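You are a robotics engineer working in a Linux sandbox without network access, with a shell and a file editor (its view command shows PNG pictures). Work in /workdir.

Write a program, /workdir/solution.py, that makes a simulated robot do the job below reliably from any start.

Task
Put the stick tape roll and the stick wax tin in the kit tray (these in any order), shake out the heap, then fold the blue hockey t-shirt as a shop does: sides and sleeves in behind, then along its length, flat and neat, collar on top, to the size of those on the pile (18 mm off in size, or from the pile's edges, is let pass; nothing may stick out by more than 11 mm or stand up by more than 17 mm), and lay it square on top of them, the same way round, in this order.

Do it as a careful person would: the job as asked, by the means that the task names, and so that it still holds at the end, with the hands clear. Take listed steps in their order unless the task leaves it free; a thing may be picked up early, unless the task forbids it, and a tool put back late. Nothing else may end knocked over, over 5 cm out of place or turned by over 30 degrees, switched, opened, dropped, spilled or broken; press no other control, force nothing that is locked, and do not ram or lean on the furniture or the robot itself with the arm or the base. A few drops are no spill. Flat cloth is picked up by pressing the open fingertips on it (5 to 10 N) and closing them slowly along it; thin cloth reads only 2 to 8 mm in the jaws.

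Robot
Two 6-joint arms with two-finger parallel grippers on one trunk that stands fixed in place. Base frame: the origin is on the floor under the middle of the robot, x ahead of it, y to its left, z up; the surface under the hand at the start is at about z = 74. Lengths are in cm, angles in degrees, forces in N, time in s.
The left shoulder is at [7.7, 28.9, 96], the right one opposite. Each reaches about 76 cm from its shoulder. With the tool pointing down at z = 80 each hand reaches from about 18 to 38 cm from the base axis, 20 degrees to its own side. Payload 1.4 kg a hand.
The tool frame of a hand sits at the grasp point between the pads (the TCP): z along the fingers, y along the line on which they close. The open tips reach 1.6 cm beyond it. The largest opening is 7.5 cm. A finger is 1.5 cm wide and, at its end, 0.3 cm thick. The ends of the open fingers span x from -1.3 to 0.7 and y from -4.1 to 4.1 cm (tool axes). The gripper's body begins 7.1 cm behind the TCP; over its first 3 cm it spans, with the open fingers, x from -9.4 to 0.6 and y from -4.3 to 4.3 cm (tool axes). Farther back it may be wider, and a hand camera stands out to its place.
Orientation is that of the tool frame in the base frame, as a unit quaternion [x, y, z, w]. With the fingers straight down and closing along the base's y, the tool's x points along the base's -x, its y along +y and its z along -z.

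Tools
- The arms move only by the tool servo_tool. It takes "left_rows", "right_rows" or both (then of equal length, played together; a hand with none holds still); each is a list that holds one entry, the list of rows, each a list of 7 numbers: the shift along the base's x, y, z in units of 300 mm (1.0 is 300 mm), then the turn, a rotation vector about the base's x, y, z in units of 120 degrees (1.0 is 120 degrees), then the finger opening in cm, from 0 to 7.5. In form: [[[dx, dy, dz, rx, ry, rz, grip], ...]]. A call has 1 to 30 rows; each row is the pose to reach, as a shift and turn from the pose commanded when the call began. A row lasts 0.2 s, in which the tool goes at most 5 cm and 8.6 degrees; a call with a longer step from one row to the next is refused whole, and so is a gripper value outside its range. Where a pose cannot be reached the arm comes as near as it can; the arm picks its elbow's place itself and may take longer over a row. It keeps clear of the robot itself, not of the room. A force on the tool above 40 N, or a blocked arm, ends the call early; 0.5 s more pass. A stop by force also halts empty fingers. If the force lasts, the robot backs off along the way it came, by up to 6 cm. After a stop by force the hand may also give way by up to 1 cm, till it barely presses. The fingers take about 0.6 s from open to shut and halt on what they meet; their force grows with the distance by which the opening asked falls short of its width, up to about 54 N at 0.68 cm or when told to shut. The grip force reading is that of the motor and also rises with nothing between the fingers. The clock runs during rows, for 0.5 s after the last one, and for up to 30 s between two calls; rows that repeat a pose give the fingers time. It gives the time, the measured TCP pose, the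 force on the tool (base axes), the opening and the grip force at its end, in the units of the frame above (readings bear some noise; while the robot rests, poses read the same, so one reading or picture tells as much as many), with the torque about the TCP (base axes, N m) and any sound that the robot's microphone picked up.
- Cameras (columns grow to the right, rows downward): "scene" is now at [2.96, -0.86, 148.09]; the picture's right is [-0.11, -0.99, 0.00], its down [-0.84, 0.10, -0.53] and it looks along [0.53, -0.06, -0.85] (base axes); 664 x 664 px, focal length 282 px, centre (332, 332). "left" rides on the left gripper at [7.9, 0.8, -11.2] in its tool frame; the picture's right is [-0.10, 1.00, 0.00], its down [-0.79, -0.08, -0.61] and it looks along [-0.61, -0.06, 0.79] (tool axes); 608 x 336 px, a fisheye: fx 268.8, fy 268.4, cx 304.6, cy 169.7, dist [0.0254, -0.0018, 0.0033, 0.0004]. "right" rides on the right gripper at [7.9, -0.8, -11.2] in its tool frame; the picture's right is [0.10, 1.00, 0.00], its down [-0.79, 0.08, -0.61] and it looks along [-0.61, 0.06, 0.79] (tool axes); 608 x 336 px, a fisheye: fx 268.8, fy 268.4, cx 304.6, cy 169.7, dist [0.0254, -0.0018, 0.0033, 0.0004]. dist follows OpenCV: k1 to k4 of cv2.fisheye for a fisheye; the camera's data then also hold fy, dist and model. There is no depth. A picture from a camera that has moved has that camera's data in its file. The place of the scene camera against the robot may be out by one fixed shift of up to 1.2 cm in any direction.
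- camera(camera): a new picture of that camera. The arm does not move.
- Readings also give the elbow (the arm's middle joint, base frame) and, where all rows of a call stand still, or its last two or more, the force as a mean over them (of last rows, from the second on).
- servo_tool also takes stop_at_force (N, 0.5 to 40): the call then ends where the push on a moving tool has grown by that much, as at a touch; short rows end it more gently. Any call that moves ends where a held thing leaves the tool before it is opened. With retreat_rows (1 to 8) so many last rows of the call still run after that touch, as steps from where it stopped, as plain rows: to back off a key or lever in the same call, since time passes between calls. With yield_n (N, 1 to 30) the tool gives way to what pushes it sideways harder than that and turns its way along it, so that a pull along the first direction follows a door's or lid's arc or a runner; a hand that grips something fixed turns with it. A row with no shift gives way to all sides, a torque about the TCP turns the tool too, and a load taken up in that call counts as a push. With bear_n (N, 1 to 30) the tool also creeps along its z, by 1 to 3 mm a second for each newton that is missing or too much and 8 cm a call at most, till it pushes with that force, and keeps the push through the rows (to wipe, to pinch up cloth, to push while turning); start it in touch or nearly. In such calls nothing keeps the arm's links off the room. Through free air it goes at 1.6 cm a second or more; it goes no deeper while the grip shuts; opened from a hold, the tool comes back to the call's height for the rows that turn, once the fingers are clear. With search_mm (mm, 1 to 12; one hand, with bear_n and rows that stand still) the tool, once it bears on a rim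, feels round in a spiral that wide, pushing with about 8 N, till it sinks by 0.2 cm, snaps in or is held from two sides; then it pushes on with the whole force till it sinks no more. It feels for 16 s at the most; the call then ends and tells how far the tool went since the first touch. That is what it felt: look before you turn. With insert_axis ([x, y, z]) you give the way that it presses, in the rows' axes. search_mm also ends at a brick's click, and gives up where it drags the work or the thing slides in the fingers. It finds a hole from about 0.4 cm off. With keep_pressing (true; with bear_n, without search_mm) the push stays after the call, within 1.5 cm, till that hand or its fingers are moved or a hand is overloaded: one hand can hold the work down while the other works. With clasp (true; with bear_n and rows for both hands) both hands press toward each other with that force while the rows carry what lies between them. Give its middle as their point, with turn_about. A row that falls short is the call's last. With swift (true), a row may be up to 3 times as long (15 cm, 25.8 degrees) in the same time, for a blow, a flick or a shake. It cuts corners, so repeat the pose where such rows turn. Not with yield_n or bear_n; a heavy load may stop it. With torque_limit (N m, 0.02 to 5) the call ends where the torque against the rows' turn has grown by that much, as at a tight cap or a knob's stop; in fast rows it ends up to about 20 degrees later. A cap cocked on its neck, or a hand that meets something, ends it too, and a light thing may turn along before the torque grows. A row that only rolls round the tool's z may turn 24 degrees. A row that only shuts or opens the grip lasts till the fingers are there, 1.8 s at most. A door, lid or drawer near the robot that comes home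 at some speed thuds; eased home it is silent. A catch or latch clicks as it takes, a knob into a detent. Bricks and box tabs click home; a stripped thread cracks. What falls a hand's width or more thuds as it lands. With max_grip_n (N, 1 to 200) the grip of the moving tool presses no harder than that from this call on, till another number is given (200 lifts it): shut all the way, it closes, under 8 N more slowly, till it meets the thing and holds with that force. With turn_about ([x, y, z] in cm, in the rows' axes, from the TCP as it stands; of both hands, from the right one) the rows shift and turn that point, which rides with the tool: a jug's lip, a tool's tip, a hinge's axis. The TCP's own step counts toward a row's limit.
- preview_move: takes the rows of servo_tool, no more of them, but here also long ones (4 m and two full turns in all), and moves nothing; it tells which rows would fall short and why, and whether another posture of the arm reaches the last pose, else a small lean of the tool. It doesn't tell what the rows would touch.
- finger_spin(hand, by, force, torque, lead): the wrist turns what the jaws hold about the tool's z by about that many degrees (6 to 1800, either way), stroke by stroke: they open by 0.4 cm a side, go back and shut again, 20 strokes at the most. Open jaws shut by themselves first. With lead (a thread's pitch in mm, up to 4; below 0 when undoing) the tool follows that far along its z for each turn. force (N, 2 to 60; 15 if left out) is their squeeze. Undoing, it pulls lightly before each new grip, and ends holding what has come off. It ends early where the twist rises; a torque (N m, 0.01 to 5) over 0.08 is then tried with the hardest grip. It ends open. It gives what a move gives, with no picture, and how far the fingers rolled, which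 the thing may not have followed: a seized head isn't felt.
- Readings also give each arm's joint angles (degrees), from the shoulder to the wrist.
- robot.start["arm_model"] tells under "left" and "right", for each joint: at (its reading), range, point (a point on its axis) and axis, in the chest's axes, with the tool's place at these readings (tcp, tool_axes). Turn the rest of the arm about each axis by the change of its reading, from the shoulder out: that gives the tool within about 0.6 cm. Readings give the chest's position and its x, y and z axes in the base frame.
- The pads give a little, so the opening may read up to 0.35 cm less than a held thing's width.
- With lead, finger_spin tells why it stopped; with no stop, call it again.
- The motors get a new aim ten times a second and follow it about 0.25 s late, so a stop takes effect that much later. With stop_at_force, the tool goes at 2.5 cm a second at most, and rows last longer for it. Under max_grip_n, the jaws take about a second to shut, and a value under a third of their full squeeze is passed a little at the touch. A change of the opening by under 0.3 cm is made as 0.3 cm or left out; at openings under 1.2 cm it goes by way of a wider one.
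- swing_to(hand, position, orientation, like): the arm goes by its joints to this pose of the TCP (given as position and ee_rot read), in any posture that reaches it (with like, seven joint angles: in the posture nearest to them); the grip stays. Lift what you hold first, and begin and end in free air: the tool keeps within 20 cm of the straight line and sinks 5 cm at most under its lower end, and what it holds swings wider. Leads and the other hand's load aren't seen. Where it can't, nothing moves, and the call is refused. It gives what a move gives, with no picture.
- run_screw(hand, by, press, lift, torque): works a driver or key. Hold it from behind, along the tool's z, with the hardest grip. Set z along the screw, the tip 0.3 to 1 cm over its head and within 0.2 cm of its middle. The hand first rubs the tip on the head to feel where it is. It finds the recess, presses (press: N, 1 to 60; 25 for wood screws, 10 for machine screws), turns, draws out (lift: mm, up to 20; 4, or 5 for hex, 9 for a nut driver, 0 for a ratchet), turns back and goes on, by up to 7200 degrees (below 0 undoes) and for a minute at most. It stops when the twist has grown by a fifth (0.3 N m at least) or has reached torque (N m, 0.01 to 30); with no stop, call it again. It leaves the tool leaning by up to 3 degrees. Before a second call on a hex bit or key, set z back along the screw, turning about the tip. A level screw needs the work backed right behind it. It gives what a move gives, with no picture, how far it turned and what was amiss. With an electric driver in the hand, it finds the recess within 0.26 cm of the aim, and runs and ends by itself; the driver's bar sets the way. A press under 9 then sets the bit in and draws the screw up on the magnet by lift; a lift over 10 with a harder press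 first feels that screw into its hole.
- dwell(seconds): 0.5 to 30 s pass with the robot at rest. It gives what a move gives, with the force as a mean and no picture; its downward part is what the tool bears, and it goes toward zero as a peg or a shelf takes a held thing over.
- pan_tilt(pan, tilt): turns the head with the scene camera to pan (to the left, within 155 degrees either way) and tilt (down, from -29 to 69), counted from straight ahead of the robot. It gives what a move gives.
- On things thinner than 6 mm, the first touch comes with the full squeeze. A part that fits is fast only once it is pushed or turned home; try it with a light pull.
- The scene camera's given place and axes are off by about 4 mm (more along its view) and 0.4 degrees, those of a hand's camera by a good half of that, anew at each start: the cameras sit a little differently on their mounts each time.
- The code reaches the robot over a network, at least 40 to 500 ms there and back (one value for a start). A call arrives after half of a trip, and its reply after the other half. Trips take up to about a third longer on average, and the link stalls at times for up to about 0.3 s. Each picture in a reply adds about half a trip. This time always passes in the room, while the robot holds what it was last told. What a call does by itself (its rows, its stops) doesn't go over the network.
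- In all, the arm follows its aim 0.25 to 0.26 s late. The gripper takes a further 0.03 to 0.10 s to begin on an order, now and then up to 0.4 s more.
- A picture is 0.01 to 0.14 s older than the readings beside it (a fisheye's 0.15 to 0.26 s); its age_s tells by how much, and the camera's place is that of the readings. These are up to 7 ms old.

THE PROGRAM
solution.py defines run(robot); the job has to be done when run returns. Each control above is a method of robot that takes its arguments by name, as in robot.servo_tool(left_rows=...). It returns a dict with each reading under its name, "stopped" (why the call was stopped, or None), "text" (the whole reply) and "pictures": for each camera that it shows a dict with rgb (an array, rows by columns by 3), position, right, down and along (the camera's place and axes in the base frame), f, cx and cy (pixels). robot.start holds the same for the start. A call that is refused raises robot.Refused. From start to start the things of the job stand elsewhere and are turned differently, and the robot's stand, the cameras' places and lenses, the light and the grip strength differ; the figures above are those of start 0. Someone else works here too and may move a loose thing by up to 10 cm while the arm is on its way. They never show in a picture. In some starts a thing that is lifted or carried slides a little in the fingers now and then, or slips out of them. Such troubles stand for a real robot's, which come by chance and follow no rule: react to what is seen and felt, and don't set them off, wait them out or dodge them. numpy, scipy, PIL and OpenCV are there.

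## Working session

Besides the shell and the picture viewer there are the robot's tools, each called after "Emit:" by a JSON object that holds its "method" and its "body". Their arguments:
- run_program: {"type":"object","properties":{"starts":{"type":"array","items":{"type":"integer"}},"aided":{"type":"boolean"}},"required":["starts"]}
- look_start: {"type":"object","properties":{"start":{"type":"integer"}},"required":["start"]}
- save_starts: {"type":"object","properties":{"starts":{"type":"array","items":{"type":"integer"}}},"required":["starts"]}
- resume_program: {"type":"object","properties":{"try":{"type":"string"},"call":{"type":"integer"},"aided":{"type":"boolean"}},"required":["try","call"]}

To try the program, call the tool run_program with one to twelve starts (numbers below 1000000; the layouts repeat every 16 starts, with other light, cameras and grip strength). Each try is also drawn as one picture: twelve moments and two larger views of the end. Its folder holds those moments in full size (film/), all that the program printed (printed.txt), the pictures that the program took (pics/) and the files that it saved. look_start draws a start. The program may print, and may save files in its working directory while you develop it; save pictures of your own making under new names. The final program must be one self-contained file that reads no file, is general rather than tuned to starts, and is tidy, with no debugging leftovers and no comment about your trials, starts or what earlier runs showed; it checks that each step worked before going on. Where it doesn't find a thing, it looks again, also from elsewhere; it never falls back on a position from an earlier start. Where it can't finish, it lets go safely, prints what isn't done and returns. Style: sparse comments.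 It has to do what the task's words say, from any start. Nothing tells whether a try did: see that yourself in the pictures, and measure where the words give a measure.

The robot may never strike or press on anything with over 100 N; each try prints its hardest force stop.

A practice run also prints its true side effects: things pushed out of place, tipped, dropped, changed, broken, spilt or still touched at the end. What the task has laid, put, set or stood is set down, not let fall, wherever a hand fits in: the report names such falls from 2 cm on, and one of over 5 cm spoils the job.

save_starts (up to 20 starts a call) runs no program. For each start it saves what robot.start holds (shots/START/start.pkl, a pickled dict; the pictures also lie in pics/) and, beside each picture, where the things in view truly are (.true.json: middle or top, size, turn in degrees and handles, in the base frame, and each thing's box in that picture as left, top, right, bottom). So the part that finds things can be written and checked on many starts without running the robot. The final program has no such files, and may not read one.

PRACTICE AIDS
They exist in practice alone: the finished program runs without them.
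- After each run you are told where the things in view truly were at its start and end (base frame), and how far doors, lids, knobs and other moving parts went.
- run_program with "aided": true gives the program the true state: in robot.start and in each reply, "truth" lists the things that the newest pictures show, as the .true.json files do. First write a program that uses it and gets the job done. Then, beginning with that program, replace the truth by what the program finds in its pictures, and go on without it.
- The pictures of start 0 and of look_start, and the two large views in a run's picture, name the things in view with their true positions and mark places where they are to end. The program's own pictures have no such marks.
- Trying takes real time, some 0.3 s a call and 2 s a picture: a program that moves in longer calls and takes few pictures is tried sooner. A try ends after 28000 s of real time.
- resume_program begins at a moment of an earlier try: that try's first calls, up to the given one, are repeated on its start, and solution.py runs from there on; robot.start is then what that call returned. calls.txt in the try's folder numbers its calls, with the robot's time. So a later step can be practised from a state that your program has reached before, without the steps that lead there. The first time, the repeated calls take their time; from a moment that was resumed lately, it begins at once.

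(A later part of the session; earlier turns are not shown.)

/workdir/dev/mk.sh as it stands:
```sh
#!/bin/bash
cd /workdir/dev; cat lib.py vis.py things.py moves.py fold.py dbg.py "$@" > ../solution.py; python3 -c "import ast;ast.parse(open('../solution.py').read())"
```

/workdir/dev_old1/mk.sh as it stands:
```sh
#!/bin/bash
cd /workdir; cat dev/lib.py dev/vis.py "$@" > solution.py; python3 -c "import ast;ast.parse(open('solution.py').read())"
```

```bash
cd /workdir; cat dev/vis.py dev/things.py
```

```text
# ---------------------------------------------------------------- seeing

RES = 0.25
BOX = (8.0, 100.0, -110.0, 60.0)
GRID = np.stack(np.broadcast_arrays(np.arange(BOX[1], BOX[0], -RES)[:, None], np.arange(BOX[3], BOX[2], -RES)[None, :]), -1)
RING = np.array([dirv(a) for a in range(0, 360, 15)])
FINGER = ((1.7, (-1.4, 0.6), (-0.25, 0.5)), (-4.5, (-5.5, 0.7), (-0.3, 2.2)), (-7.1, (-7.0, 0.7), (-0.3, 2.2)))


def to_cell(p):
    p = np.asarray(p, float)
    return np.stack([(BOX[3] - p[..., 1]) / RES, (BOX[1] - p[..., 0]) / RES], -1)


def to_base(c):
    c = np.asarray(c, float)
    return np.stack([BOX[1] - c[..., 1] * RES, BOX[3] - c[..., 0] * RES], -1)


def sample(img, uv, border=0):
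    uv = np.asarray(uv, np.float32)
    flat = uv.reshape(-1, uv.shape[-2], 2)
    out = cv2.remap(img.astype(np.float32), flat[..., 0].copy(), flat[..., 1].copy(), cv2.INTER_LINEAR, borderValue=border)
    return out.reshape(uv.shape[:-1] + img.shape[2:])


def disc(r):
    return cv2.getStructuringElement(cv2.MORPH_ELLIPSE, (2 * r + 1, 2 * r + 1))


def grown(mask, r):
    return (cv2.dilate if r > 0 else cv2.erode)(mask.astype(np.uint8), disc(abs(r))) > 0


def closed(mask, r):
    return grown(grown(mask, r), -r)


def opened(mask, r):
    return grown(grown(mask, -r), r)


def blobs(mask):
    n, labels, stats, _ = cv2.connectedComponentsWithStats(mask.astype(np.uint8))
    return [labels == i for i in sorted(range(1, n), key=lambda i: -stats[i, 4])[:12]]


def contours(mask):
    return cv2.findContours(mask.astype(np.uint8), cv2.RETR_EXTERNAL, cv2.CHAIN_APPROX_NONE)[0]


def filled(mask):
    return cv2.drawContours(np.zeros(mask.shape, np.uint8), contours(mask), -1, 1, -1) > 0


def area(mask):
    return float(mask.sum()) * RES ** 2


def outside_by(mask):
    """Distance of each cell from the mask's outline in cm, below 0 within it."""
    far = [cv2.distanceTransform(m.astype(np.uint8), cv2.DIST_L2, 5) for m in (~mask, mask)]
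    return (far[0] - far[1] + mask - 0.5) * RES


class View:
    """A picture, its colours taken relative to the table's and sorted into the things of the job."""

    def __init__(self, pic, arms=None, fingers=None, white=None):
        self.pic = pic
        img = cv2.GaussianBlur(pic['rgb'].astype(np.float32), (0, 0), 0.7)
        hidden = self.behind_fingers(*fingers) if fingers else self.behind_arms(arms or {})
        top = sample(img * ~hidden[..., None], self.pixel(xyz(GRID[60:280:4, ::4], TABLE))).reshape(-1, 3)
        pale = top[(top.min(1) > 0.62 * top.max(1)) & (top.max(1) > 70)]
        if len(pale) > 60:
            white = np.median(pale[pale.sum(1) >= np.percentile(pale.sum(1), 40)], axis=0)
        self.white = np.full(3, 180.0) if white is None else white
        self.colour = img / self.white.astype(np.float32)
        r, g, b = np.moveaxis(self.colour, -1, 0)
        hi, lo = self.colour.max(-1), self.colour.min(-1)
        self.masks = {
            'blue': (b > 1.5 * r + 0.02) & (b > 1.27 * g),
            'teal': (g > 1.08 * r + 0.06) & (b < 1.2 * g) & (b > 0.7 * g) & ~hidden,
            'yellow': (b < 0.55 * g) & (g > 0.62 * r) & (r > 0.45),
            'red': (r > 1.7 * g + 0.03) & (r > 1.7 * b),
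            'dark': (hi < 0.45) & (b < 1.35 * r + 0.02) & (r < 1.7 * g + 0.03) & ~hidden,
            'pale': (lo > 0.55) & (lo > 0.78 * hi) & ~hidden,
            'seen': ~hidden}

    def pixel(self, P):
        pic = self.pic
        x, y, z = ((np.asarray(P, float) - pic['position']) @ pic[axis] for axis in ('right', 'down', 'along'))
        scale = 1 / np.maximum(z, 1.0)
        if pic.get('model') == 'fisheye':
            r = np.maximum(np.hypot(x, y), 1e-9)
            t = np.arctan2(r, z)
            scale = t * (1 + sum(k * t ** (2 * i + 2) for i, k in enumerate(pic['dist']))) / r
        return np.stack([pic['cx'] + pic['f'] * x * scale, pic['cy'] + pic.get('fy', pic['f']) * y * scale], -1) - 0.5

    def covered(self, corners):
        out = np.zeros(self.pic['rgb'].shape[:2], np.uint8)
        return cv2.fillConvexPoly(out, cv2.convexHull(np.round(self.pixel(corners)).astype(np.int32)), 1) > 0

    def behind_arms(self, arms):
        out = np.zeros(self.pic['rgb'].shape[:2], bool)
        for hand, pose in arms.items():
            balls = []
            for centre, r in zip(skeleton(hand, *pose), GIRTH + 1.0):
                across = unit(np.cross(centre - self.pic['position'], self.pic['down']))
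                balls.append(centre + r * RING @ [across, unit(np.cross(centre - self.pic['position'], across))])
            for i, j in ((0, 1), (1, 4), (4, 5), (5, 6), (6, 8), (6, 9)):
                out |= self.covered(np.concatenate([balls[i], balls[j]]))
        return out

    def behind_fingers(self, p, R, opening):
        body = [(x, y, z) for x, z in ((-9.4, -6.8), (0.8, -6.8), (0.8, -12.0)) for y in np.linspace(-5, 5, 7)]
        out = self.covered(p + np.array(body) @ R.T)
        for s in (-1, 1):
            finger = [(x, s * (opening / 2 + t), z) for z, xs, ts in FINGER for x in xs for t in ts]
            out |= self.covered(p + np.array(finger) @ R.T)
        v, u = np.indices(out.shape)
        return out | (np.hypot(u - self.pic['cx'], v - self.pic['cy']) > 1.08 * self.pic['f'])

    def plan(self, name, z=TABLE):
        """A mask seen from above, for things at the height z."""
        return sample(self.masks[name], self.pixel(xyz(GRID, z))) > 0.5

    def cloth(self, height=0.6):
        parts = blobs(opened(self.plan('blue', TABLE + height), 1))
        if not parts or area(parts[0]) < 30:
            raise Trouble('the blue t-shirt is not in view')
        return filled(parts[0])

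    def fit_solid(self, inside, shape, start, spread):
        """Moves a convex solid, shape(parameters) -> corners, till its silhouette covers the inside pixels best."""
        gain = inside.astype(np.float32) - (self.masks['pale'] & ~inside)

        def silhouette(q):
            return cv2.convexHull(self.pixel(shape(q)).astype(np.float32))[:, 0]

        def score(q):
            hull = silhouette(q)
            lo = np.clip(np.floor(hull.min(0)).astype(int) - 1, 0, gain.shape[::-1])
            hi = np.clip(np.ceil(hull.max(0)).astype(int) + 2, 0, gain.shape[::-1])
            if min(hi - lo) < 2:
                return -1e9
            m = np.zeros((hi - lo)[::-1] * 3, np.uint8)
            cv2.fillConvexPoly(m, np.round(((hull - lo) * 3 + 1) * 16).astype(np.int32), 255, shift=4)
            m = cv2.resize(m, None, fx=1 / 3, fy=1 / 3, interpolation=cv2.INTER_AREA)
            return float((m * gain[lo[1]:hi[1], lo[0]:hi[0]]).sum()) / 255

        q, best = climb(score, start, spread)
        return q, best / max(cv2.contourArea(silhouette(q)), 1.0)


ROUND = {'tape roll': ('dark', 5.7), 'wax tin': ('teal', 5.0)}
ROUND_TOP = TABLE + 2.5
TRAY = (18.0, 13.0)
PILE = (23.4, 20.4)
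PILE_TOP = 4.1


def box_corners(F, size, heights):
    return np.array([F(a * size[0] / 2, b * size[1] / 2, h) for a in (-1, 1) for b in (-1, 1) for h in heights])


def distance_to_box(F, size, p):
    return norm(np.maximum(np.abs(F.local(p)) - np.array(size) / 2, 0))


def find_round(view, name, edge, near=None):
    colour, size = ROUND[name]
    heights = (ROUND_TOP - 0.8 if colour == 'teal' else TABLE, ROUND_TOP)
    mask = view.plan(colour, ROUND_TOP - 0.6) & (GRID[..., 0] > edge + 0.5)
    if near is not None:
        mask &= norm(GRID - near) < 18

    def solid(q, extra=0.0):
        return np.concatenate([xyz(q + RING * (size / 2 + extra), z) for z in heights])

    found = []
    for m in blobs(opened(filled(closed(mask, 4)), 2)):
        if 0.3 < area(m) / (math.pi * size ** 2 / 4) < 4:
            inside = filled(closed(view.masks[colour] & view.covered(solid(GRID[m].mean(0), 3.0)), 3))
            q, cover = view.fit_solid(inside, solid, GRID[m].mean(0), (0.5, 0.5))
            around = inside[view.covered(solid(q, 2.0)) & ~view.covered(solid(q, 0.8))]
            found.append((cover - around.sum() / max(len(around), 1), tuple(q)))
    return np.array(max(found)[1]) if found and max(found)[0] > 0.45 else None


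def find_tray(view, edge, near=None):
    mask = view.plan('yellow', TABLE + 2) & (GRID[..., 0] > edge)
    mask &= GRID[..., 1] < 45 if near is None else norm(GRID - near.o) < 24
    parts = [m for m in blobs(mask) if area(m) > 4]
    if sum(map(area, parts)) < 50:
        return None
    c = np.concatenate([GRID[m] for m in parts if norm(GRID[m].mean(0) - GRID[parts[0]].mean(0)) < 16]).mean(0)
    starts = [(*c, a) for a in range(0, 180, 30)] if near is None else [(*near.o, near.yaw), (*c, near.yaw)]
    fits = [view.fit_solid(view.masks['yellow'], lambda q: box_corners(Frame(q, q[2]), TRAY, (0, 3.5)), s, (1.5, 1.5, 8))
            for s in starts]
    q = max(fits, key=lambda f: f[1])[0]
    return Frame(q, q[2])


def find_pile(view):
    """The middle of the top t-shirt, heading toward its collar: the print is widest at that end."""
    parts = blobs(opened(view.plan('red', TABLE + PILE_TOP), 2))
    if not parts or area(filled(parts[0])) < 300:
        return None
    top = filled(parts[0])
    corners = cv2.boxPoints(cv2.minAreaRect(GRID[top].astype(np.float32)))
    axes = [Frame(GRID[top].mean(0), heading(corners[1] - corners[0]) + k) for k in (0, 90, 180, 270)]
    motif = GRID[grown(top, -6) & ~view.plan('red', TABLE + PILE_TOP)]
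    if len(motif) < 50:
        return None

    def widening(F):
        a, b = F.local(motif).T
        return np.corrcoef(a, np.abs(b - b.mean()))[0, 1] + a.mean() / 5

    F = max(axes, key=widening)
    inside = filled(view.masks['red'] & view.covered(box_corners(F, (30, 30), (0, PILE_TOP))))
    q, _ = view.fit_solid(inside, lambda q: box_corners(Frame(q, q[2]), PILE, (PILE_TOP - 1.5, PILE_TOP - 0.4)),
                          (*F.o, F.yaw), (0.6, 0.6, 3))
    return Frame(q, wrap(q[2]))


def find_edge(view):
    """x of the table's front edge."""
    top = (view.plan('pale') | view.plan('blue'))[:, np.abs(GRID[0, :, 1] + 7) < 20].mean(1)
    return float(GRID[np.argmax((top < 0.3) & (GRID[:, 0, 0] < 40)), 0, 0]) + 1.0


HALF_SHIRT = np.array([(0, 18.25), (29.3, 18.2), (28, 21.8), (38.6, 27.4), (45.2, 14.8), (49.7, 5.7)])
SHIRT = np.concatenate([HALF_SHIRT, [(48.4, 0)], HALF_SHIRT[::-1] * [1, -1]])
MIDDLE = 24.8


def drawn(polygon):
    cells = np.round(to_cell(polygon) * 16).astype(np.int32)
    return cv2.fillPoly(np.zeros(GRID.shape[:2], np.uint8), [cells], 1, shift=4) > 0


def fit_open_shirt(mask):
    """The frame at the middle of the hem, heading toward the collar, and the outlines' mean distance."""
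    field, centre = outside_by(mask), GRID[mask].mean(0)
    rim = through([*SHIRT, SHIRT[0]], 1.0) - [MIDDLE, 0]

    def score(q):
        return -np.abs(sample(field, to_cell(Frame(q, q[2])(*rim.T)), 9)).mean()

    q, best = climb(score, max(((*centre, a) for a in range(-180, 180, 10)), key=score), (1, 1, 4))
    return Frame(Frame(q, q[2])(-MIDDLE, 0), q[2]), -best


def print_area(view, mask, height=0.6):
    return area(grown(mask, -3) & ~view.plan('blue', TABLE + height) & view.plan('seen', TABLE + height))


def oblong(points, yaw):
    """The frame at the middle of the near end, the length, and the two sides' offsets at nine stations."""
    for _ in range(3):
        F = Frame(points.mean(0), yaw)
        a, b = F.local(points).T
        lo, hi = np.percentile(a, [1, 99])
        stations = lo + (hi - lo) * np.linspace(0.1, 0.9, 9)
        sides = np.array([np.percentile(b[np.argsort(np.abs(a - t))[:300]], [0, 100]) for t in stations])
        slope, mid = np.polyfit(stations, sides.mean(1), 1)
        yaw += math.degrees(math.atan(slope))
    lanes = mid + np.linspace(-0.4, 0.4, 9) * np.median(np.diff(sides))
    lo, hi = np.median([np.percentile(a[np.argsort(np.abs(b - t))[:400]], [0, 100]) for t in lanes], 0)
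    return Frame(F(lo, mid), yaw), hi - lo, sides - mid


def shift_of_outline(view, mask, at, guess, height):
    """How far the hand's camera sees the cloth's outline near at from where the mask has it, and the misfit."""
    blue = view.plan('blue', TABLE + height)
    rim = GRID[blue & ~grown(blue, -1) & grown(view.plan('seen', TABLE + height), -2) & grown(opened(~blue, 3), 2)]
    rim = rim[norm(rim - at - guess) < 13]
    if len(rim) < 20:
        return guess, 9.0
    field, weight = outside_by(mask), np.exp(-norm(rim - at - guess) ** 2 / 60)

    def misfit(q):
        moved = Frame(at, q[2])(*((rim - at - q[:2]) * (1 + q[3])).T)
        return float(np.minimum(np.abs(sample(field, to_cell(moved), 9) + RES / 2), 1.5) @ weight / weight.sum())

    def score(q):
        return -misfit(q) - 0.01 * norm(q[:2] - guess) ** 2 - 0.003 * q[2] ** 2 - 10 * q[3] ** 2

    q, _ = max((climb(score, (*(guess + d), 0, 0), (0.5, 0.5, 2, 0.03), 4) for d in (0, *RING[::4] * 1.6)), key=lambda f: f[1])
    return q[:2], misfit(q)


# ---------------------------------------------------------------- tape roll and wax tin

GRASP_Z = TABLE + 2.1
HEAD = (-18, 55)


def look_for(A, find):
    """find(view) in the usual view, then with the arms farther off, then with the head turned."""
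    A.park()
    found = find(A.scene())
    if found is None:
        A.park(angle=85)
        for pan, tilt in (HEAD, (15, 50), (-45, 50), (0, 69), (-15, 35)):
            A.robot.pan_tilt(pan=pan, tilt=tilt)
            found = find(A.scene())
            if found is not None:
                break
        A.robot.pan_tilt(pan=HEAD[0], tilt=HEAD[1])
    return found


def choose_slot(tray, hand, taken):
    """A place in the tray, in its own axes, that leaves room for the other thing."""
    slots = np.array([(a, b) for a in np.arange(-5, 5.1, 0.5) for b in np.arange(-2.2, 2.3, 1.1)])
    far = stretch_to(hand, tray(*slots.T))
    cost = 0.4 * np.maximum(far - 61, 0) ** 2 + np.abs(slots[:, 1]) + 1.5 * np.maximum(np.abs(slots[:, 0]) - 4, 0)
    others = slots if taken is None else tray.local(taken)[None]
    total = cost[:, None] + (cost if taken is None else 0) + 2.0 * np.maximum(8.0 - norm(slots[:, None] - others), 0) ** 2
    i, j = np.unravel_index(total.argmin(), total.shape)
    return slots[j if taken is None and far[j] > far[i] else i]


def holding_point(p, R, z):
    return xyz(p - 0.6 * R[:2, 2] + 0.3 * R[:2, 0], z)


def plan_carry(hand, p, target, obstacles):
    """Cost and tool axes for taking a round thing at p and for setting it down, still level, at target."""
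    room, options = outside_by(obstacles), []
    for pitch in range(0, 46, 5):
        puts = [(tip, tool(radial(hand, target), pitch + tip)) for tip in (0, 5, 10, 15) if pitch + tip <= 50]
        puts = [(tip, R) for tip, R in puts if min(margin(hand, holding_point(target, R, GRASP_Z + h), R) for h in (0.5, 5)) >= 3]
        for off in range(-75, 76, 15) if puts else ():
            take = tool(radial(hand, p) + off, pitch)
            at = holding_point(p, take, GRASP_Z)
            if min(margin(hand, at + h * UP, take) for h in (0, 6)) >= 3:
                *fingers, camera = sample(room, to_cell([p + 4.2 * take[:2, 1], p - 4.2 * take[:2, 1], (at + take @ CAMERA)[:2]]), 9)
                cost = (0.1 * pitch + 0.6 * puts[0][0] + 0.03 * abs(off) + 4 * sum(max(2.0 - f, 0) for f in fingers)
                        + 0.15 * max(pitch - 25, 0) * max(4.0 - max(camera, 0), 0))
                options.append((cost, take, puts[0][1]))
    return min(options, key=lambda o: o[0], default=None)


def take_round(A, hand, name, p, take):
    A.travel({hand: (holding_point(p, take, GRASP_Z + 5.5), take, 7.5)}, clear=TABLE + 14)
    for _ in range(4):
        A.last = A.robot.dwell(seconds=0.5)
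        seen = find_round(A.close_up(hand), name, A.edge - 1, p)
        if seen is None or norm(seen - p) > 4.5:
            raise Trouble(f'the {name} is not where it was')
        miss = xyz(holding_point(seen, take, 0) - A.pos(hand), 0)
        p, over = seen, A.cmd[hand][0] + miss
        if norm(miss) < 1.0:
            break
        A.move(hand, over, n=2)
    low = over + (GRASP_Z - A.pos(hand)[2]) * UP
    A.play({hand: A.line(hand, over) + A.line(hand, low, n=4, start=(over, take, 7.5))})
    A.move(hand, grip=0, max_grip_n=32)
    state(A, hand, 'gripped')  # DEV
    if abs(A.width(hand) - ROUND[name][1]) > 0.8:
        raise Trouble(f'the {name} is not in the fingers')


def put_round(A, hand, name, slot, take, put):
    size, level = ROUND[name][1], A.pos(hand)[2]
    for _ in range(3):
        over = holding_point(A.tray(*slot), put, level + 6.5)
        A.travel({hand: (over, leaned(hand, over, put), 0)}, clear=level + 6.5)
        A.last = A.robot.dwell(seconds=0.5)
        seen = find_tray(A.close_up(hand), A.edge, A.tray)
        log('  tray', A.tray.o, seen and seen.o)  # DEV
        moved = seen is not None and norm(seen.o - A.tray.o) > 4.5
        A.tray = seen or A.tray
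        if not moved:
            break
        put = rot(UP, radial(hand, A.tray(*slot)) - yaw_of(put)) @ put
    if abs(A.width(hand) - size) > 1.0:
        raise Trouble(f'the {name} slipped out')
    low = holding_point(A.tray(*slot), put, level + 0.6 + 2.5 * abs(take[2, 2] - put[2, 2])) + A.cmd[hand][0] - A.pos(hand)
    over = xyz(low, level + 5.5)
    put = leaned(hand, over, put, 1.0)
    A.play({hand: A.line(hand, over, put, n=2) + A.line(hand, low, n=5, start=(over, put, 0))})
    state(A, hand, 'put')  # DEV
    A.move(hand, grip=min(size + 1.0, 7.5), max_grip_n=200)
    over = A.cmd[hand][0] + 8 * UP - 2 * xyz(put[:, 2], 0)
    A.move(hand, over, leaned(hand, over, put), n=4)


def stow(A, name, p, taken):
    view = A.scene()
    obstacles = (view.plan('blue') | view.plan('yellow', TABLE + 2) | view.plan('teal', ROUND_TOP)
                 | view.plan('dark', ROUND_TOP - 1) & (GRID[..., 0] > A.edge))
    obstacles &= norm(GRID - p) > ROUND[name][1] / 2 + 1.2
    options = []
    for hand in SIDE:
        slot = choose_slot(A.tray, hand, taken)
        plan = plan_carry(hand, p, A.tray(*slot), obstacles)
        options += [(*plan, hand, slot)] if plan else []
    if not options:
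        raise Trouble(f'no arm reaches both the {name} and the tray')
    _, take, put, hand, slot = min(options, key=lambda o: o[0])
    log(name, hand, p, slot, 'take', take[:, 2], 'put', put[:, 2])  # DEV
    try:
        take_round(A, hand, name, p, take)
        put_round(A, hand, name, slot, take, put)
    except Trouble:
        if A.grip[hand] == 0:
            if A.width(hand) > 2:
                A.move(hand, xyz(A.cmd[hand][0], GRASP_Z + 0.4), n=3, stop_at_force=12)
            A.move(hand, grip=7.5, max_grip_n=200)
        raise


def stow_both(A):
    """Returns the names of the things that are not seen in the tray."""
    for attempt in range(9):
        A.tray = look_for(A, lambda view: find_tray(view, A.edge))
        places = {name: look_for(A, lambda view: find_round(view, name, A.edge)) for name in ROUND}
        places = {name: p for name, p in places.items() if p is not None and A.tray}
        inside = {name: p for name, p in places.items() if distance_to_box(A.tray, np.subtract(TRAY, 2), p) == 0}
        left = [name for name in places if name not in inside]
        log('things', A.tray and A.tray.o, places)  # DEV
        if len(inside) == len(ROUND) or attempt == 8 or (attempt > 1 and not left):
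            return [name for name in ROUND if name not in inside]
        try:
            if left:
                name = left[attempt % len(left)]
                stow(A, name, places[name], next(iter(inside.values()), None))
        except Trouble as trouble:
            print('Trying again:', trouble)
            log('TROUBLE', trouble)  # DEV
```

```bash
cd /workdir; cat dev/moves.py dev/fold.py dev/dbg.py dev/e7.py
```

```text
# ---------------------------------------------------------------- handling cloth

HOVER = 2.8


def stances(A, hand, p, yaw, slack=40, height=0.0):
    """(cost, tool axes) with both fingertips level at p, closing across the line of yaw or nearly; best first."""
    found = []
    for off in range(-slack, slack + 1, 10):
        for facing in (yaw + off, yaw + off + 180):
            turned = abs(wrap(facing - radial(hand, p)))
            for pitch in (0, 6, -6, 12, -12, 18, -18, 24, 29, 33, 37, 40, 43) if turned < 112 else ():
                R = tool(facing, pitch)
                at = xyz(p, TABLE + height) - TIP * R[:, 2]
                if min(margin(hand, at + h * UP, R) for h in (0, HOVER)) >= 2.5:
                    camera = at + R @ CAMERA
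                    if not (A.tray and camera[2] < TABLE + 7 and distance_to_box(A.tray, TRAY, camera) < 3.5):
                        found.append((abs(off) + 0.6 * abs(pitch) + 0.1 * turned, R))
                    break
    return sorted(found, key=lambda f: f[0])


def choose_stances(A, spots, slack=40, height=0.0):
    """spots: hand -> (point, yaw). Returns hand -> (point, tool axes), with the arms clear of each other."""
    options = {h: stances(A, h, p, yaw, slack, height) for h, (p, yaw) in spots.items()}
    if not all(options.values()):
        raise Trouble('the cloth is out of reach')
    if len(spots) == 1:
        return {h: (spots[h][0], options[h][0][1]) for h in spots}

    def cost(pair):
        poses = [(xyz(spots[h][0], TABLE + height) - TIP * R[:, 2], R) for h, (_, R) in zip(SIDE, pair)]
        return pair[0][0] + pair[1][0] + 40 * max(2.5 - gap_between(*poses), 0)

    best = min(((a, b) for a in options['left'] for b in options['right']), key=cost)
    return {h: (spots[h][0], R) for h, (_, R) in zip(SIDE, best)}


def touch(A, spec, mask, opening, height=0.0, force=6):
    """Sets the open fingertips on the cloth. The hand's camera corrects the places, which are the scene camera's."""
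    aims = {h: xyz(p + A.offset[h], TABLE + height + HOVER) for h, (p, _) in spec.items()}
    A.travel({h: (aims[h] - TIP * R[:, 2], R, opening) for h, (_, R) in spec.items()}, clear=TABLE + height + 10)
    rows = {}
    for h, (p, R) in spec.items():
        view = A.close_up(h)
        if mask is not None:
            shift, misfit = shift_of_outline(view, mask, p, A.offset[h], height + 0.6)
            log('  outline', h, 'at', p, 'was', A.offset[h], 'now', shift, 'misfit', misfit, 'pitch', math.degrees(math.acos(-R[2, 2])), 'yaw', yaw_of(R))  # DEV
            if misfit > 0.9 or norm(shift) > 4.5:
                raise Trouble('the t-shirt is not where it was')
            A.offset[h] = shift
        aims[h] = xyz(p + A.offset[h] - 0.5 * R[:2, 2], TABLE + height + 0.7)
        low = A.cmd[h][0] + aims[h] - A.felt_tip(h)
        rows[h] = [(low + lift * UP, R, opening) for lift in (1.4, 0.6, 0)]
    before = {h: A.last[h + '_ft_force'][2] for h in spec}
    A.play(rows)
    for _ in range(3):
        A.play({h: [A.now(h)] * 5 for h in spec}, bear_n=force)
        if all(A.last[h + '_ft_force'][2] - before[h] > 0.4 * force for h in spec):
            break
    for h in spec: state(A, h, 'touch'); log('    off aim', (A.felt_tip(h) - aims[h]))  # DEV


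def pinch(A, spec, mask, opening=3.0, height=0.0, force=6):
    touch(A, spec, mask, opening, height, force)
    openings = [*np.arange(opening - 0.6, 1.25, -0.6), 0, 0]
    A.play({h: [(A.cmd[h][0] + 0.01 * (-1) ** i * UP, A.cmd[h][1], g) for i, g in enumerate(openings)] for h in spec}, bear_n=force)
    for h in spec: state(A, h, 'closed')  # DEV


def check_hold(A, hands):
    if any(A.width(h) < 0.03 for h in hands):
        raise Trouble('the cloth is not in the fingers')


def carry(A, paths, step=3.5):
    if not A.glide(paths, step):
        raise Trouble('the move with the cloth was cut short')
    check_hold(A, paths)


def arrive(A, aims):
    """Makes up for what the soft joints leave the fingertips short."""
    misses = {h: aim - A.felt_tip(h) for h, aim in aims.items()}
    log('  arrive', misses)  # DEV
    if max(map(norm, misses.values())) > 0.4:
        A.play({h: A.line(h, A.cmd[h][0] + miss, n=2) for h, miss in misses.items()})


def let_go(A, onward, opening=2.5):
    """Opens, strokes on along the given shifts to uncurl the cloth's end, and lifts."""
    rows = {}
    for h, shift in onward.items():
        tip, R = A.tip(h), A.cmd[h][1]
        way = [tip + xyz(shift, 0) * k + UP * z for k, z in ((0.5, 0.1), (1, 0.4), (1.2, 3), (1.2, 7))]
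        rows[h] = [(*A.cmd[h], opening)] + [(*tip_pose(h, p, R, 1.0), opening) for p in way]
    A.play(rows)


def slide(A, mask, F, at, G):
    """Presses on the cloth at F(at) and moves it so that F comes to G."""
    spec = choose_stances(A, {'right': (F(*at), F.yaw + 90)}, slack=90)
    touch(A, spec, None, 7.5, force=OPT.get('press', 4))
    tip, R = A.tip('right'), A.cmd['right'][1]
    end = tip + xyz(G(*at) - F(*at), 0)
    rows = [(p - TIP * R[:, 2], rot(UP, wrap(G.yaw - F.yaw) * t) @ R, 7.5)
            for way in [through([tip, end], 1.5)] for p, t in zip(way, np.arange(1, len(way) + 1) / len(way))]
    A.play({'right': rows}, bear_n=OPT.get('press', 4))
    state(A, 'right', 'slid'); log('    wanted', end)  # DEV
    let_go(A, {'right': (0, 0)}, 7.5)


# ---------------------------------------------------------------- folding

HALF = 10.4
LENGTH = 47.3


def turn_over(A, hand, end, crest, line, tilt=0.0):
    """Carries the pinched edge over to end, finishing with a low pull that lays the flap flat."""
    start, R = A.felt_tip(hand), A.cmd[hand][1]
    across = xyz(end - start[:2], 0)
    way = [start + across * t + UP * z for t, z in ((0.08, 0.45 * crest), (0.25, 0.85 * crest), (0.45, crest), (0.7, 0.75 * crest), (0.85, 2.8))]
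    R = rot(np.cross(UP, across), tilt) @ tool(2 * line - yaw_of(R))
    aim = xyz(end, start[2] + OPT.get('land', 1.8))
    carry(A, {hand: (way + [aim - 0.5 * unit(across)], R)}, 3.0)
    arrive(A, {hand: aim})
    let_go(A, {hand: 3.0 * unit(across)[:2]})


def fold_sleeve(A, F, mask, s):
    opening = OPT['opening']
    cuff = Frame(F(32.6, s * 24.23), F.yaw + s * 28)
    p = cuff(0, -s * (opening / 2 - 0.3))
    pinch(A, choose_stances(A, {'right': (p, cuff.yaw)}), mask, opening)
    a, b = F.local(A.felt_tip('right')[:2] - A.offset['right'])
    end = F(a + 2.5, s * (2 * HALF + 0.6 + opening / 2) - b) + A.offset['right']
    turn_over(A, 'right', end, 7.5, F.yaw, OPT['tilt'][s])


def hem_corner(F, mask, s):
    """The outline's farthest point to one side near the hem, and the way from it into the cloth."""
    points = GRID[mask]
    a, b = F.local(points).T
    corner = points[np.argmax(np.where(a < 12, s * b - 0.45 * a, -99))]
    return corner, unit(points[norm(points - corner) < 3.5].mean(0) - corner)


def fold_hem_corner(A, F, mask, s, half):
    corner, inward = hem_corner(F, mask, s)
    out = s * F.local(corner)[1]
    log('  hem corner', s, F.local(corner), inward, 'half', half)  # DEV
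    if out < half + 0.5:
        return
    opening = OPT['opening']
    if out > half + 2.2:
        pinch(A, choose_stances(A, {'right': (corner + 1.7 * inward, heading(inward) + 90)}, 60), mask, opening)
        turn_over(A, 'right', F(1.3, s * (2 * half - 18.25 + 1.7)) + A.offset['right'], 5.0, F.yaw, OPT['tilt'][s])
    else:
        p = F(1.8, s * (out - 2.6))
        pinch(A, choose_stances(A, {'right': (p, F.yaw)}), mask, opening)
        turn_over(A, 'right', p - s * F.v * (2 * (out - half) + 1) + A.offset['right'], 2.0, F.yaw)


def fold_sides(A, F, mask):
    if stretch_to('right', F(32, 23)) > 61.5:
        shift = next(d for d in np.arange(2, 30) if stretch_to('right', F(32, 23) - [0, d]) < 60.5 or d > 12)
        slide(A, mask, F, (MIDDLE - 6, 0), Frame(F.o - [0, shift], F.yaw))
        A.park()
        mask = A.scene().cloth(0.4)
        F, misfit = fit_open_shirt(mask)
        facts(A, 'slid'); log('flat', F.o, F.yaw, misfit)  # DEV
    for s in (-1, 1):
        fold_sleeve(A, F, mask, s)
        A.close_up('right'); facts(A, 'sleeve', True)  # DEV
    A.park()
    mask = A.scene().cloth()
    points = GRID[mask]
    S, length, sides = oblong(points[F.local(points)[:, 0] > 22], F.yaw)
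    F, half = Frame(S(length - LENGTH, 0), S.yaw), float(np.median(np.diff(sides))) / 2
    hem = np.median(sorted(F.local(points)[np.abs(F.local(points)[:, 1]) < 5, 0])[:80])
    F = Frame(F(hem, 0), F.yaw)
    log('upper', F.o, F.yaw, 'hem', hem, np.diff(sides).T)  # DEV
    for s in (1, -1):
        fold_hem_corner(A, F, mask, s, min(half, HALF) - 0.2)
        A.close_up('right')  # DEV
    A.park()
    return F


def folding_place(A, F):
    """Where both hands reach the shoulders, with little of the hem over the edge and the tray out of the way."""
    def cost(G):
        shoulders = {h: G(LENGTH - 2, s * 9) for h, s in SIDE.items()}
        total = (2 * max(A.edge + 1 - G.o[0], 0) + 0.15 * norm(G.o - F.o) + 0.3 * abs(wrap(G.yaw - F.yaw))
                 + sum(4 * max(stretch_to(h, p) - 57, 0) + 20 * max(stretch_to(h, p) - 61, 0) for h, p in shoulders.items()))
        if A.tray:
            packet = np.array([max(G.o[0], A.edge + 2) + 13, G(13, 0)[1]])
            near = distance_to_box(A.tray, TRAY, G(np.arange(0, 60, 4), HALF)).min()
            total += 6 * max(4 - near, 0) + 6 * max(17 - distance_to_box(A.tray, TRAY, packet), 0)
        return total

    places = sorted((Frame((x, y), yaw) for x in range(6, 24) for y in range(-30, 5) for yaw in (-8, -4, 0, 4, 8)), key=cost)
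    for G in places[:60]:
        if all(stances(A, h, G(LENGTH - 2, s * 9) + G.u, G.yaw) for h, s in SIDE.items()):
            return G
    raise Trouble('there is no room to fold the t-shirt')


def hem_in_sight(A, hand, F):
    """Where the hand's camera sees the hem and the side edge behind the fingertips, in F."""
    view, s = A.close_up(hand), SIDE[hand]
    tip = F.local(A.felt_tip(hand))
    a, b = np.moveaxis(F.local(GRID), -1, 0)
    blue, seen = opened(view.plan('blue', TABLE + 0.7), 1), grown(view.plan('seen', TABLE + 0.7), -2)
    lane = blue & (np.abs(b - tip[1] + 2.5 * s) < 2) & (a > tip[0] - 12)
    if lane.sum() < 30:
        return None
    hem = np.sort(a[lane])[:30].mean() - 0.12
    band = blue & (np.abs(a - hem - 1.5) < 1) & (np.abs(b - tip[1]) < 7)
    side = s * np.sort(s * b[band])[-12:].mean()
    probes = to_cell([F(hem - 0.5, tip[1] - 2.5 * s), F(hem + 1.5, side + 0.5 * s)])
    return np.array([hem, side]) if sample(seen, probes).min() > 0.5 else None


def fold_length(A, F):
    mask = A.scene().cloth()
    F, length, sides = oblong(GRID[mask], F.yaw)
    facts(A, 'strip'); log('STRIP', F.o, F.yaw, length, sides.T)  # DEV
    G = folding_place(A, F)
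    log('place', G.o, G.yaw)  # DEV
    slide(A, mask, F, (19, 0), G)
    A.park()
    mask = A.scene().cloth()
    points = GRID[mask]
    F, seen, sides = oblong(points[points[:, 0] > A.edge + 4], G.yaw)
    F = Frame(F(seen - length, 0), F.yaw)
    facts(A, 'slid'); log('STRIP', F.o, F.yaw, sides.T)  # DEV
    local, spots = F.local(points), {}
    for h, s in SIDE.items():
        side = sides[-1, (s + 1) // 2]
        end = np.sort(local[np.abs(local[:, 1] - side + 1.5 * s) < 0.5, 0])[-8:].mean()
        spots[h] = (F(end - 1.5, side - s * (OPT['opening'] / 2 - 0.3)), F.yaw)
    pinch(A, choose_stances(A, spots), mask, OPT['opening'] + 0.5)
    held = {h: F.local(A.felt_tip(h)) for h in SIDE}
    yaws = {h: yaw_of(A.cmd[h][1]) for h in SIDE}
    ahead = max(A.edge + 2.5 - F.o[0], 0)
    carry(A, {h: ([F(a + 0.5 * ahead, b, 5), F(a + ahead - 3, b, 11)], tool(yaws[h])) for h, (a, b) in held.items()}, 2.5)
    points = GRID[A.scene().cloth()]
    near = points[:, 0].min()
    H, _, sides = oblong(points[points[:, 0] < near + 20], F.yaw)
    facts(A, 'ahead'); log('HEM', H.o, H.yaw, sides.T)  # DEV
    H = Frame(H.o + (A.offset['left'] + A.offset['right']) / 2, H.yaw)
    span = (held['left'][1] - held['right'][1]) / 2
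    if OPT['low']:
        way = [(length - 16, 11), (22, 9), (10, 6), (4.5, 4.5)]
    else:
        way = [(length / 2 + (length / 2 - 3.5) * math.cos(t), 2.5 + 17 * math.sin(t)) for t in np.radians(np.arange(45, 166, 15))] + [(4.5, 4.5)]
    carry(A, {h: ([H(a, s * span, z) for a, z in way], tool(2 * H.yaw - yaws[h], -6)) for h, s in SIDE.items()})
    sights = {h: hem_in_sight(A, h, H) for h in SIDE}
    facts(A, 'over', True); log('sights', sights, {h: H.local(A.felt_tip(h)) for h in SIDE})  # DEV
    hems = {h: 0.0 if v is None else v[0] for h, v in sights.items()}
    excess = 0.0 if any(v is None for v in sights.values()) else (sights['left'][1] - sights['right'][1]) / 2 - span
    lanes = {h: s * span if v is None or not excess else v[1] - s * excess for (h, s), v in zip(SIDE.items(), sights.values())}
    aims = {h: H(hems[h] + 1.5, lanes[h], 2.4) for h in SIDE}
    A.play({h: A.line(h, A.cmd[h][0] + aims[h] - A.felt_tip(h), n=3) for h in SIDE})
    arrive(A, aims)
    for h in SIDE: A.close_up(h)  # DEV
    let_go(A, {h: -2.5 * H.u + 1.0 * s * H.v for h, s in SIDE.items()})
    for h in SIDE: A.close_up(h)  # DEV
    A.park()
    return H.yaw + 180


def towing_path(T0, th0, T1, th1, r):
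    """Turn, straight, right turn for the point that trails the towed corner; gives points and headings."""
    c1 = T1 + r * dirv(th1 - 90)
    c0, way = T0 + r * dirv(th0 - 90), 1
    mid = heading(c1 - c0)
    if th0 < mid:
        c0, way = T0 + r * dirv(th0 + 90), -1
        mid = heading(c1 - c0) + math.degrees(math.asin(min(1, 2 * r / norm(c1 - c0))))
    out = [(c0 + r * dirv(a + 90 * way), a) for a in np.linspace(th0, mid, int(abs(th0 - mid) / 6) + 2)]
    out += [(p, mid) for p in through([out[-1][0], c1 + r * dirv(mid + 90)], 2.5)]
    return out[1:] + [(c1 + r * dirv(a + 90), a) for a in np.linspace(mid, th1, int(abs(th1 - mid) / 6) + 2)][1:]


def tow(A, yaw):
    A.park('right', angle=85)
    view = A.scene()
    pile, mask = find_pile(view), view.cloth(1.2)
    F, length, sides = oblong(GRID[mask], yaw)
    facts(A, 'packet'); log('PACKET', F.o, F.yaw, length, sides.T, 'pile', pile.o, pile.yaw)  # DEV
    arm = np.array([-length / 2 + 1.5, np.median(sides[:3, 0]) + 1.5])
    d = norm(arm)
    trail = d + 77 / d
    th0, th1 = F.yaw + heading(arm), pile.yaw + heading(arm)
    corner = F(length / 2 + arm[0], arm[1])
    pinch(A, choose_stances(A, {'right': (corner, th0)}, 20), mask, 5.5, 0.3)
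    R0, start = A.cmd['right'][1], A.felt_tip('right')
    goal = pile(-PILE[0] / 2 + 1.5, arm[1]) + A.offset['right']
    path = towing_path(start[:2] - trail * dirv(th0), th0, goal - trail * dirv(th1), th1, OPT['r'])
    rows = []
    for T, th in path:
        p = T + trail * dirv(th)
        z = TABLE + 1.8 + OPT['lift'] * np.clip((14 - distance_to_box(pile, PILE, p)) / 9, 0, 1)
        rows.append((*tip_pose('right', xyz(p, z), tool(yaw_of(R0) + th - th0), 3), 0))
    for part in np.array_split(np.arange(len(rows)), 5):
        A.play({'right': [rows[i] for i in part]})
        facts(A, 'tow', True); state(A, 'right', 'tow')  # DEV
        check_hold(A, ['right'])
    A.glide({'right': ([xyz(goal, TABLE + PILE_TOP + 1.2)], A.cmd['right'][1])}, 1.5)
    A.close_up('right')  # DEV
    let_go(A, {'right': (0, 0)}, 3.5)
    A.park(angle=85)
    F, length, sides = oblong(GRID[A.scene().cloth(PILE_TOP + 1.2)], pile.yaw)
    facts(A, 'end'); log('END', pile.local(F.o), F.yaw - pile.yaw, length, sides.T)  # DEV
    A.travel({'right': (*tip_pose('right', pile(-6, 0, 22), tool(radial('right', pile.o), -15)), 7.5)}); A.close_up('right'); A.park(angle=85)  # DEV


import os, time, traceback
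LOG = open('log.txt', 'a') if __name__ != 'lib' else None
T0 = time.time()
START = int(os.getcwd().split('start')[-1].split('_')[0]) if 'start' in os.getcwd() else 0


def log(*a):
    with np.printoptions(precision=1, suppress=True, linewidth=200):
        print(*[round(x, 2) if isinstance(x, float) else x for x in a], file=LOG, flush=True)


def state(A, hand, tag=''):
    r = A.last
    log(f"{tag:8s} t={r['clock']:.1f} real={time.time() - T0:.0f}", hand, 'tip', A.felt_tip(hand), 'cmd', A.tip(hand), 'F', r[hand + '_ft_force'], 'w', r[hand + '_width'], 'gf', r[hand + '_grasp_force'], r['stopped'] or '')


def facts(A, tag='', shoot=False):
    if shoot:
        A.picture('scene')
    sh = [t for t in getattr(A, 'truth', None) or [] if 'blue' in t['name']]
    if sh:
        pts = np.array(sh[0]['own_corners'] + [sh[0]['neck']])
        log('  PTS', tag, f"t={A.last['clock']:.0f}", ' '.join('%s(%.1f,%.1f,%.1f)' % (n, *p) for n, p in zip('hR hL sL sR nk'.split(), pts)), 'top', sh[0]['top_z'])


OPT = {2: dict(opening=2.6, tilt={-1: 0, 1: 35}, low=True, r=12, lift=5),
       11: dict(opening=3.4, tilt={-1: 0, 1: 35}, low=False, r=12, lift=7.5),
       1: dict(opening=2.6, tilt={-1: 35, 1: 0}, low=False, r=6, lift=5),
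       12: dict(opening=3.4, tilt={-1: 35, 1: 0}, low=True, r=6, lift=7.5)}.get(START % 16, dict(opening=3, tilt={-1: 35, 1: 0}, low=True, r=8, lift=6))


def run(robot):
    A = Arms(robot)
    try:
        A.park()
        robot.pan_tilt(pan=HEAD[0], tilt=HEAD[1])
        A.edge = find_edge(A.scene())
        log('edge', A.edge, OPT)
        log('left out', stow_both(A))
        mask = A.scene().cloth(0.4)
        F, misfit = fit_open_shirt(mask)
        facts(A, 'flat'); log('flat', F.o, F.yaw, misfit)
        tow(A, fold_length(A, fold_sides(A, F, mask)))
    except Exception:
        log(traceback.format_exc())
        facts(A, 'fail', True)
```

```bash
cd /workdir; dev/mk.sh e7.py; wc -l solution.py
```

```text
1166 solution.py
```

Emit:
{"method": "run_program", "body": {"starts": [2,11,1,12], "aided": true}}

```text
start 2: the program ran to its end; ended at 194 s after 144 calls; force stops 0; side effects: none; picture: runs/011_start2/film.png
truly, at the start (base frame, cm): stick tape roll middle [30.1, 26.8, 75.2], turned -71.0 degrees; tray top [46.3, 19.0, 74.4], turned -109.0 degrees; stick wax tin middle [28.3, 17.9, 75.2], turned 87.0 degrees; blue hockey t-shirt middle [48.8, -18.3, 74.2], its own corners (two of the hem, then the upper outer ends) [[22.8, -36.6, 74.2], [22.8, -0.1, 74.2], [61.4, 9.1, 74.3], [61.5, -45.7, 74.3]], the middle of its top edge [71.2, -18.3, 74.2], 100% lying open; kit tray middle [46.3, 19.0, 75.7], turned -109.0 degrees
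truly, at the end (base frame, cm): stick tape roll middle [51.0, 17.6, 75.6], turned -81.0 degrees; tray top [46.3, 19.0, 74.4], turned -109.0 degrees; stick wax tin middle [42.4, 20.4, 75.6], turned 100.0 degrees; blue hockey t-shirt middle [43.3, -60.6, 78.2], its own corners (two of the hem, then the upper outer ends) [[50.6, -53.3, 78.2], [55.8, -62.8, 79.0], [46.0, -57.4, 78.8], [48.9, -59.6, 79.0]], the middle of its top edge [54.5, -55.8, 78.0], 30% lying open; folded red t-shirt middle [44.4, -66.2, 77.1], turned -73.0 degrees; folded grey t-shirt middle [44.2, -65.3, 75.0], turned -75.0 degrees

start 11: the program ran to its end; ended at 147 s after 101 calls; force stops 0; side effects: hk tee is still touched; picture: runs/011_start11/film.png
truly, at the start (base frame, cm): stick tape roll middle [37.1, 20.5, 75.2], turned 50.0 degrees; tray top [56.3, 17.5, 74.4], turned -108.0 degrees; stick wax tin middle [30.3, 7.7, 75.2], turned 60.0 degrees; blue hockey t-shirt middle [51.1, -21.8, 74.2], its own corners (two of the hem, then the upper outer ends) [[24.6, -39.3, 74.2], [25.7, -2.8, 74.3], [64.6, 5.2, 74.3], [62.9, -49.7, 74.3]], the middle of its top edge [73.5, -22.5, 74.2], 100% lying open
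truly, at the end (base frame, cm): stick tape roll middle [64.0, 15.1, 77.3], turned 72.0 degrees; tray top [59.1, 16.6, 74.4], turned -108.0 degrees; stick wax tin middle [54.8, 17.7, 75.6], turned -159.0 degrees; blue hockey t-shirt middle [52.1, -22.3, 74.9], its own corners (two of the hem, then the upper outer ends) [[27.3, -26.3, 74.6], [29.6, -18.3, 76.4], [65.6, -22.8, 77.9], [67.5, -21.4, 74.9]], the middle of its top edge [73.9, -22.7, 74.2], 47% lying open; folded grey t-shirt middle [40.5, -60.8, 75.0], turned -93.0 degrees; folded red t-shirt middle [40.8, -61.0, 77.1], turned -90.0 degrees
Trying again: an arm did not get there
Trying again: an arm did not get there

start 1: the program ran to its end; ended at 146 s after 88 calls; force stops 1, the hardest at 40 N; side effects: hk tee is still touched; picture: runs/011_start1/film.png
truly, at the start (base frame, cm): stick tape roll middle [41.0, 16.4, 75.2], turned -103.0 degrees; tray top [61.0, 10.6, 74.4], turned -61.0 degrees; stick wax tin middle [39.8, 4.1, 75.2], turned -100.0 degrees; blue hockey t-shirt middle [52.4, -29.2, 74.2], its own corners (two of the hem, then the upper outer ends) [[26.3, -47.3, 74.2], [26.5, -10.8, 74.3], [65.2, -1.9, 74.3], [64.9, -56.7, 74.3]], the middle of its top edge [74.8, -29.4, 74.2], 100% lying open
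truly, at the end (base frame, cm): stick tape roll middle [63.7, 11.1, 75.6], turned -99.0 degrees; tray top [60.9, 10.1, 74.4], turned -61.0 degrees; stick wax tin middle [56.4, 8.0, 75.6], turned -86.0 degrees; blue hockey t-shirt middle [45.6, -29.9, 75.7], its own corners (two of the hem, then the upper outer ends) [[21.0, -29.9, 73.6], [21.4, -26.8, 73.2], [60.1, -30.7, 79.1], [60.4, -29.6, 77.8]], the middle of its top edge [66.7, -29.5, 79.2], 45% lying open; kit tray middle [60.9, 10.1, 75.7], turned -61.0 degrees; folded red t-shirt middle [45.4, -72.9, 77.1], turned -63.0 degrees; folded grey t-shirt middle [45.1, -72.6, 75.0], turned -66.0 degrees

start 12: the program ran to its end; ended at 223 s after 144 calls; force stops 0; side effects: none; picture: runs/011_start12/film.png
truly, at the start (base frame, cm): stick tape roll middle [33.7, 25.4, 75.2], turned -117.0 degrees; tray top [48.9, 12.5, 74.4], turned -86.0 degrees; stick wax tin middle [34.7, 11.7, 75.2], turned -77.0 degrees; blue hockey t-shirt middle [52.2, -17.6, 74.2], its own corners (two of the hem, then the upper outer ends) [[25.5, -34.7, 74.2], [27.0, 1.7, 74.3], [66.0, 9.3, 74.3], [63.8, -45.5, 74.3]], the middle of its top edge [74.6, -18.5, 74.2], 100% lying open; kit tray middle [48.9, 12.5, 75.7], turned -86.0 degrees
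truly, at the end (base frame, cm): stick tape roll middle [52.2, 12.9, 75.6], turned -128.0 degrees; tray top [48.9, 12.5, 74.4], turned -86.0 degrees; stick wax tin middle [44.6, 12.4, 75.6], turned -69.0 degrees; blue hockey t-shirt middle [46.4, -58.1, 78.2], its own corners (two of the hem, then the upper outer ends) [[48.9, -50.1, 78.2], [59.6, -65.8, 78.3], [48.7, -57.2, 78.6], [53.0, -55.8, 78.7]], the middle of its top edge [59.0, -53.9, 76.2], 34% lying open; folded red t-shirt middle [48.1, -62.2, 77.1], turned -66.0 degrees; folded grey t-shirt middle [47.8, -61.9, 75.0], turned -68.0 degrees
```

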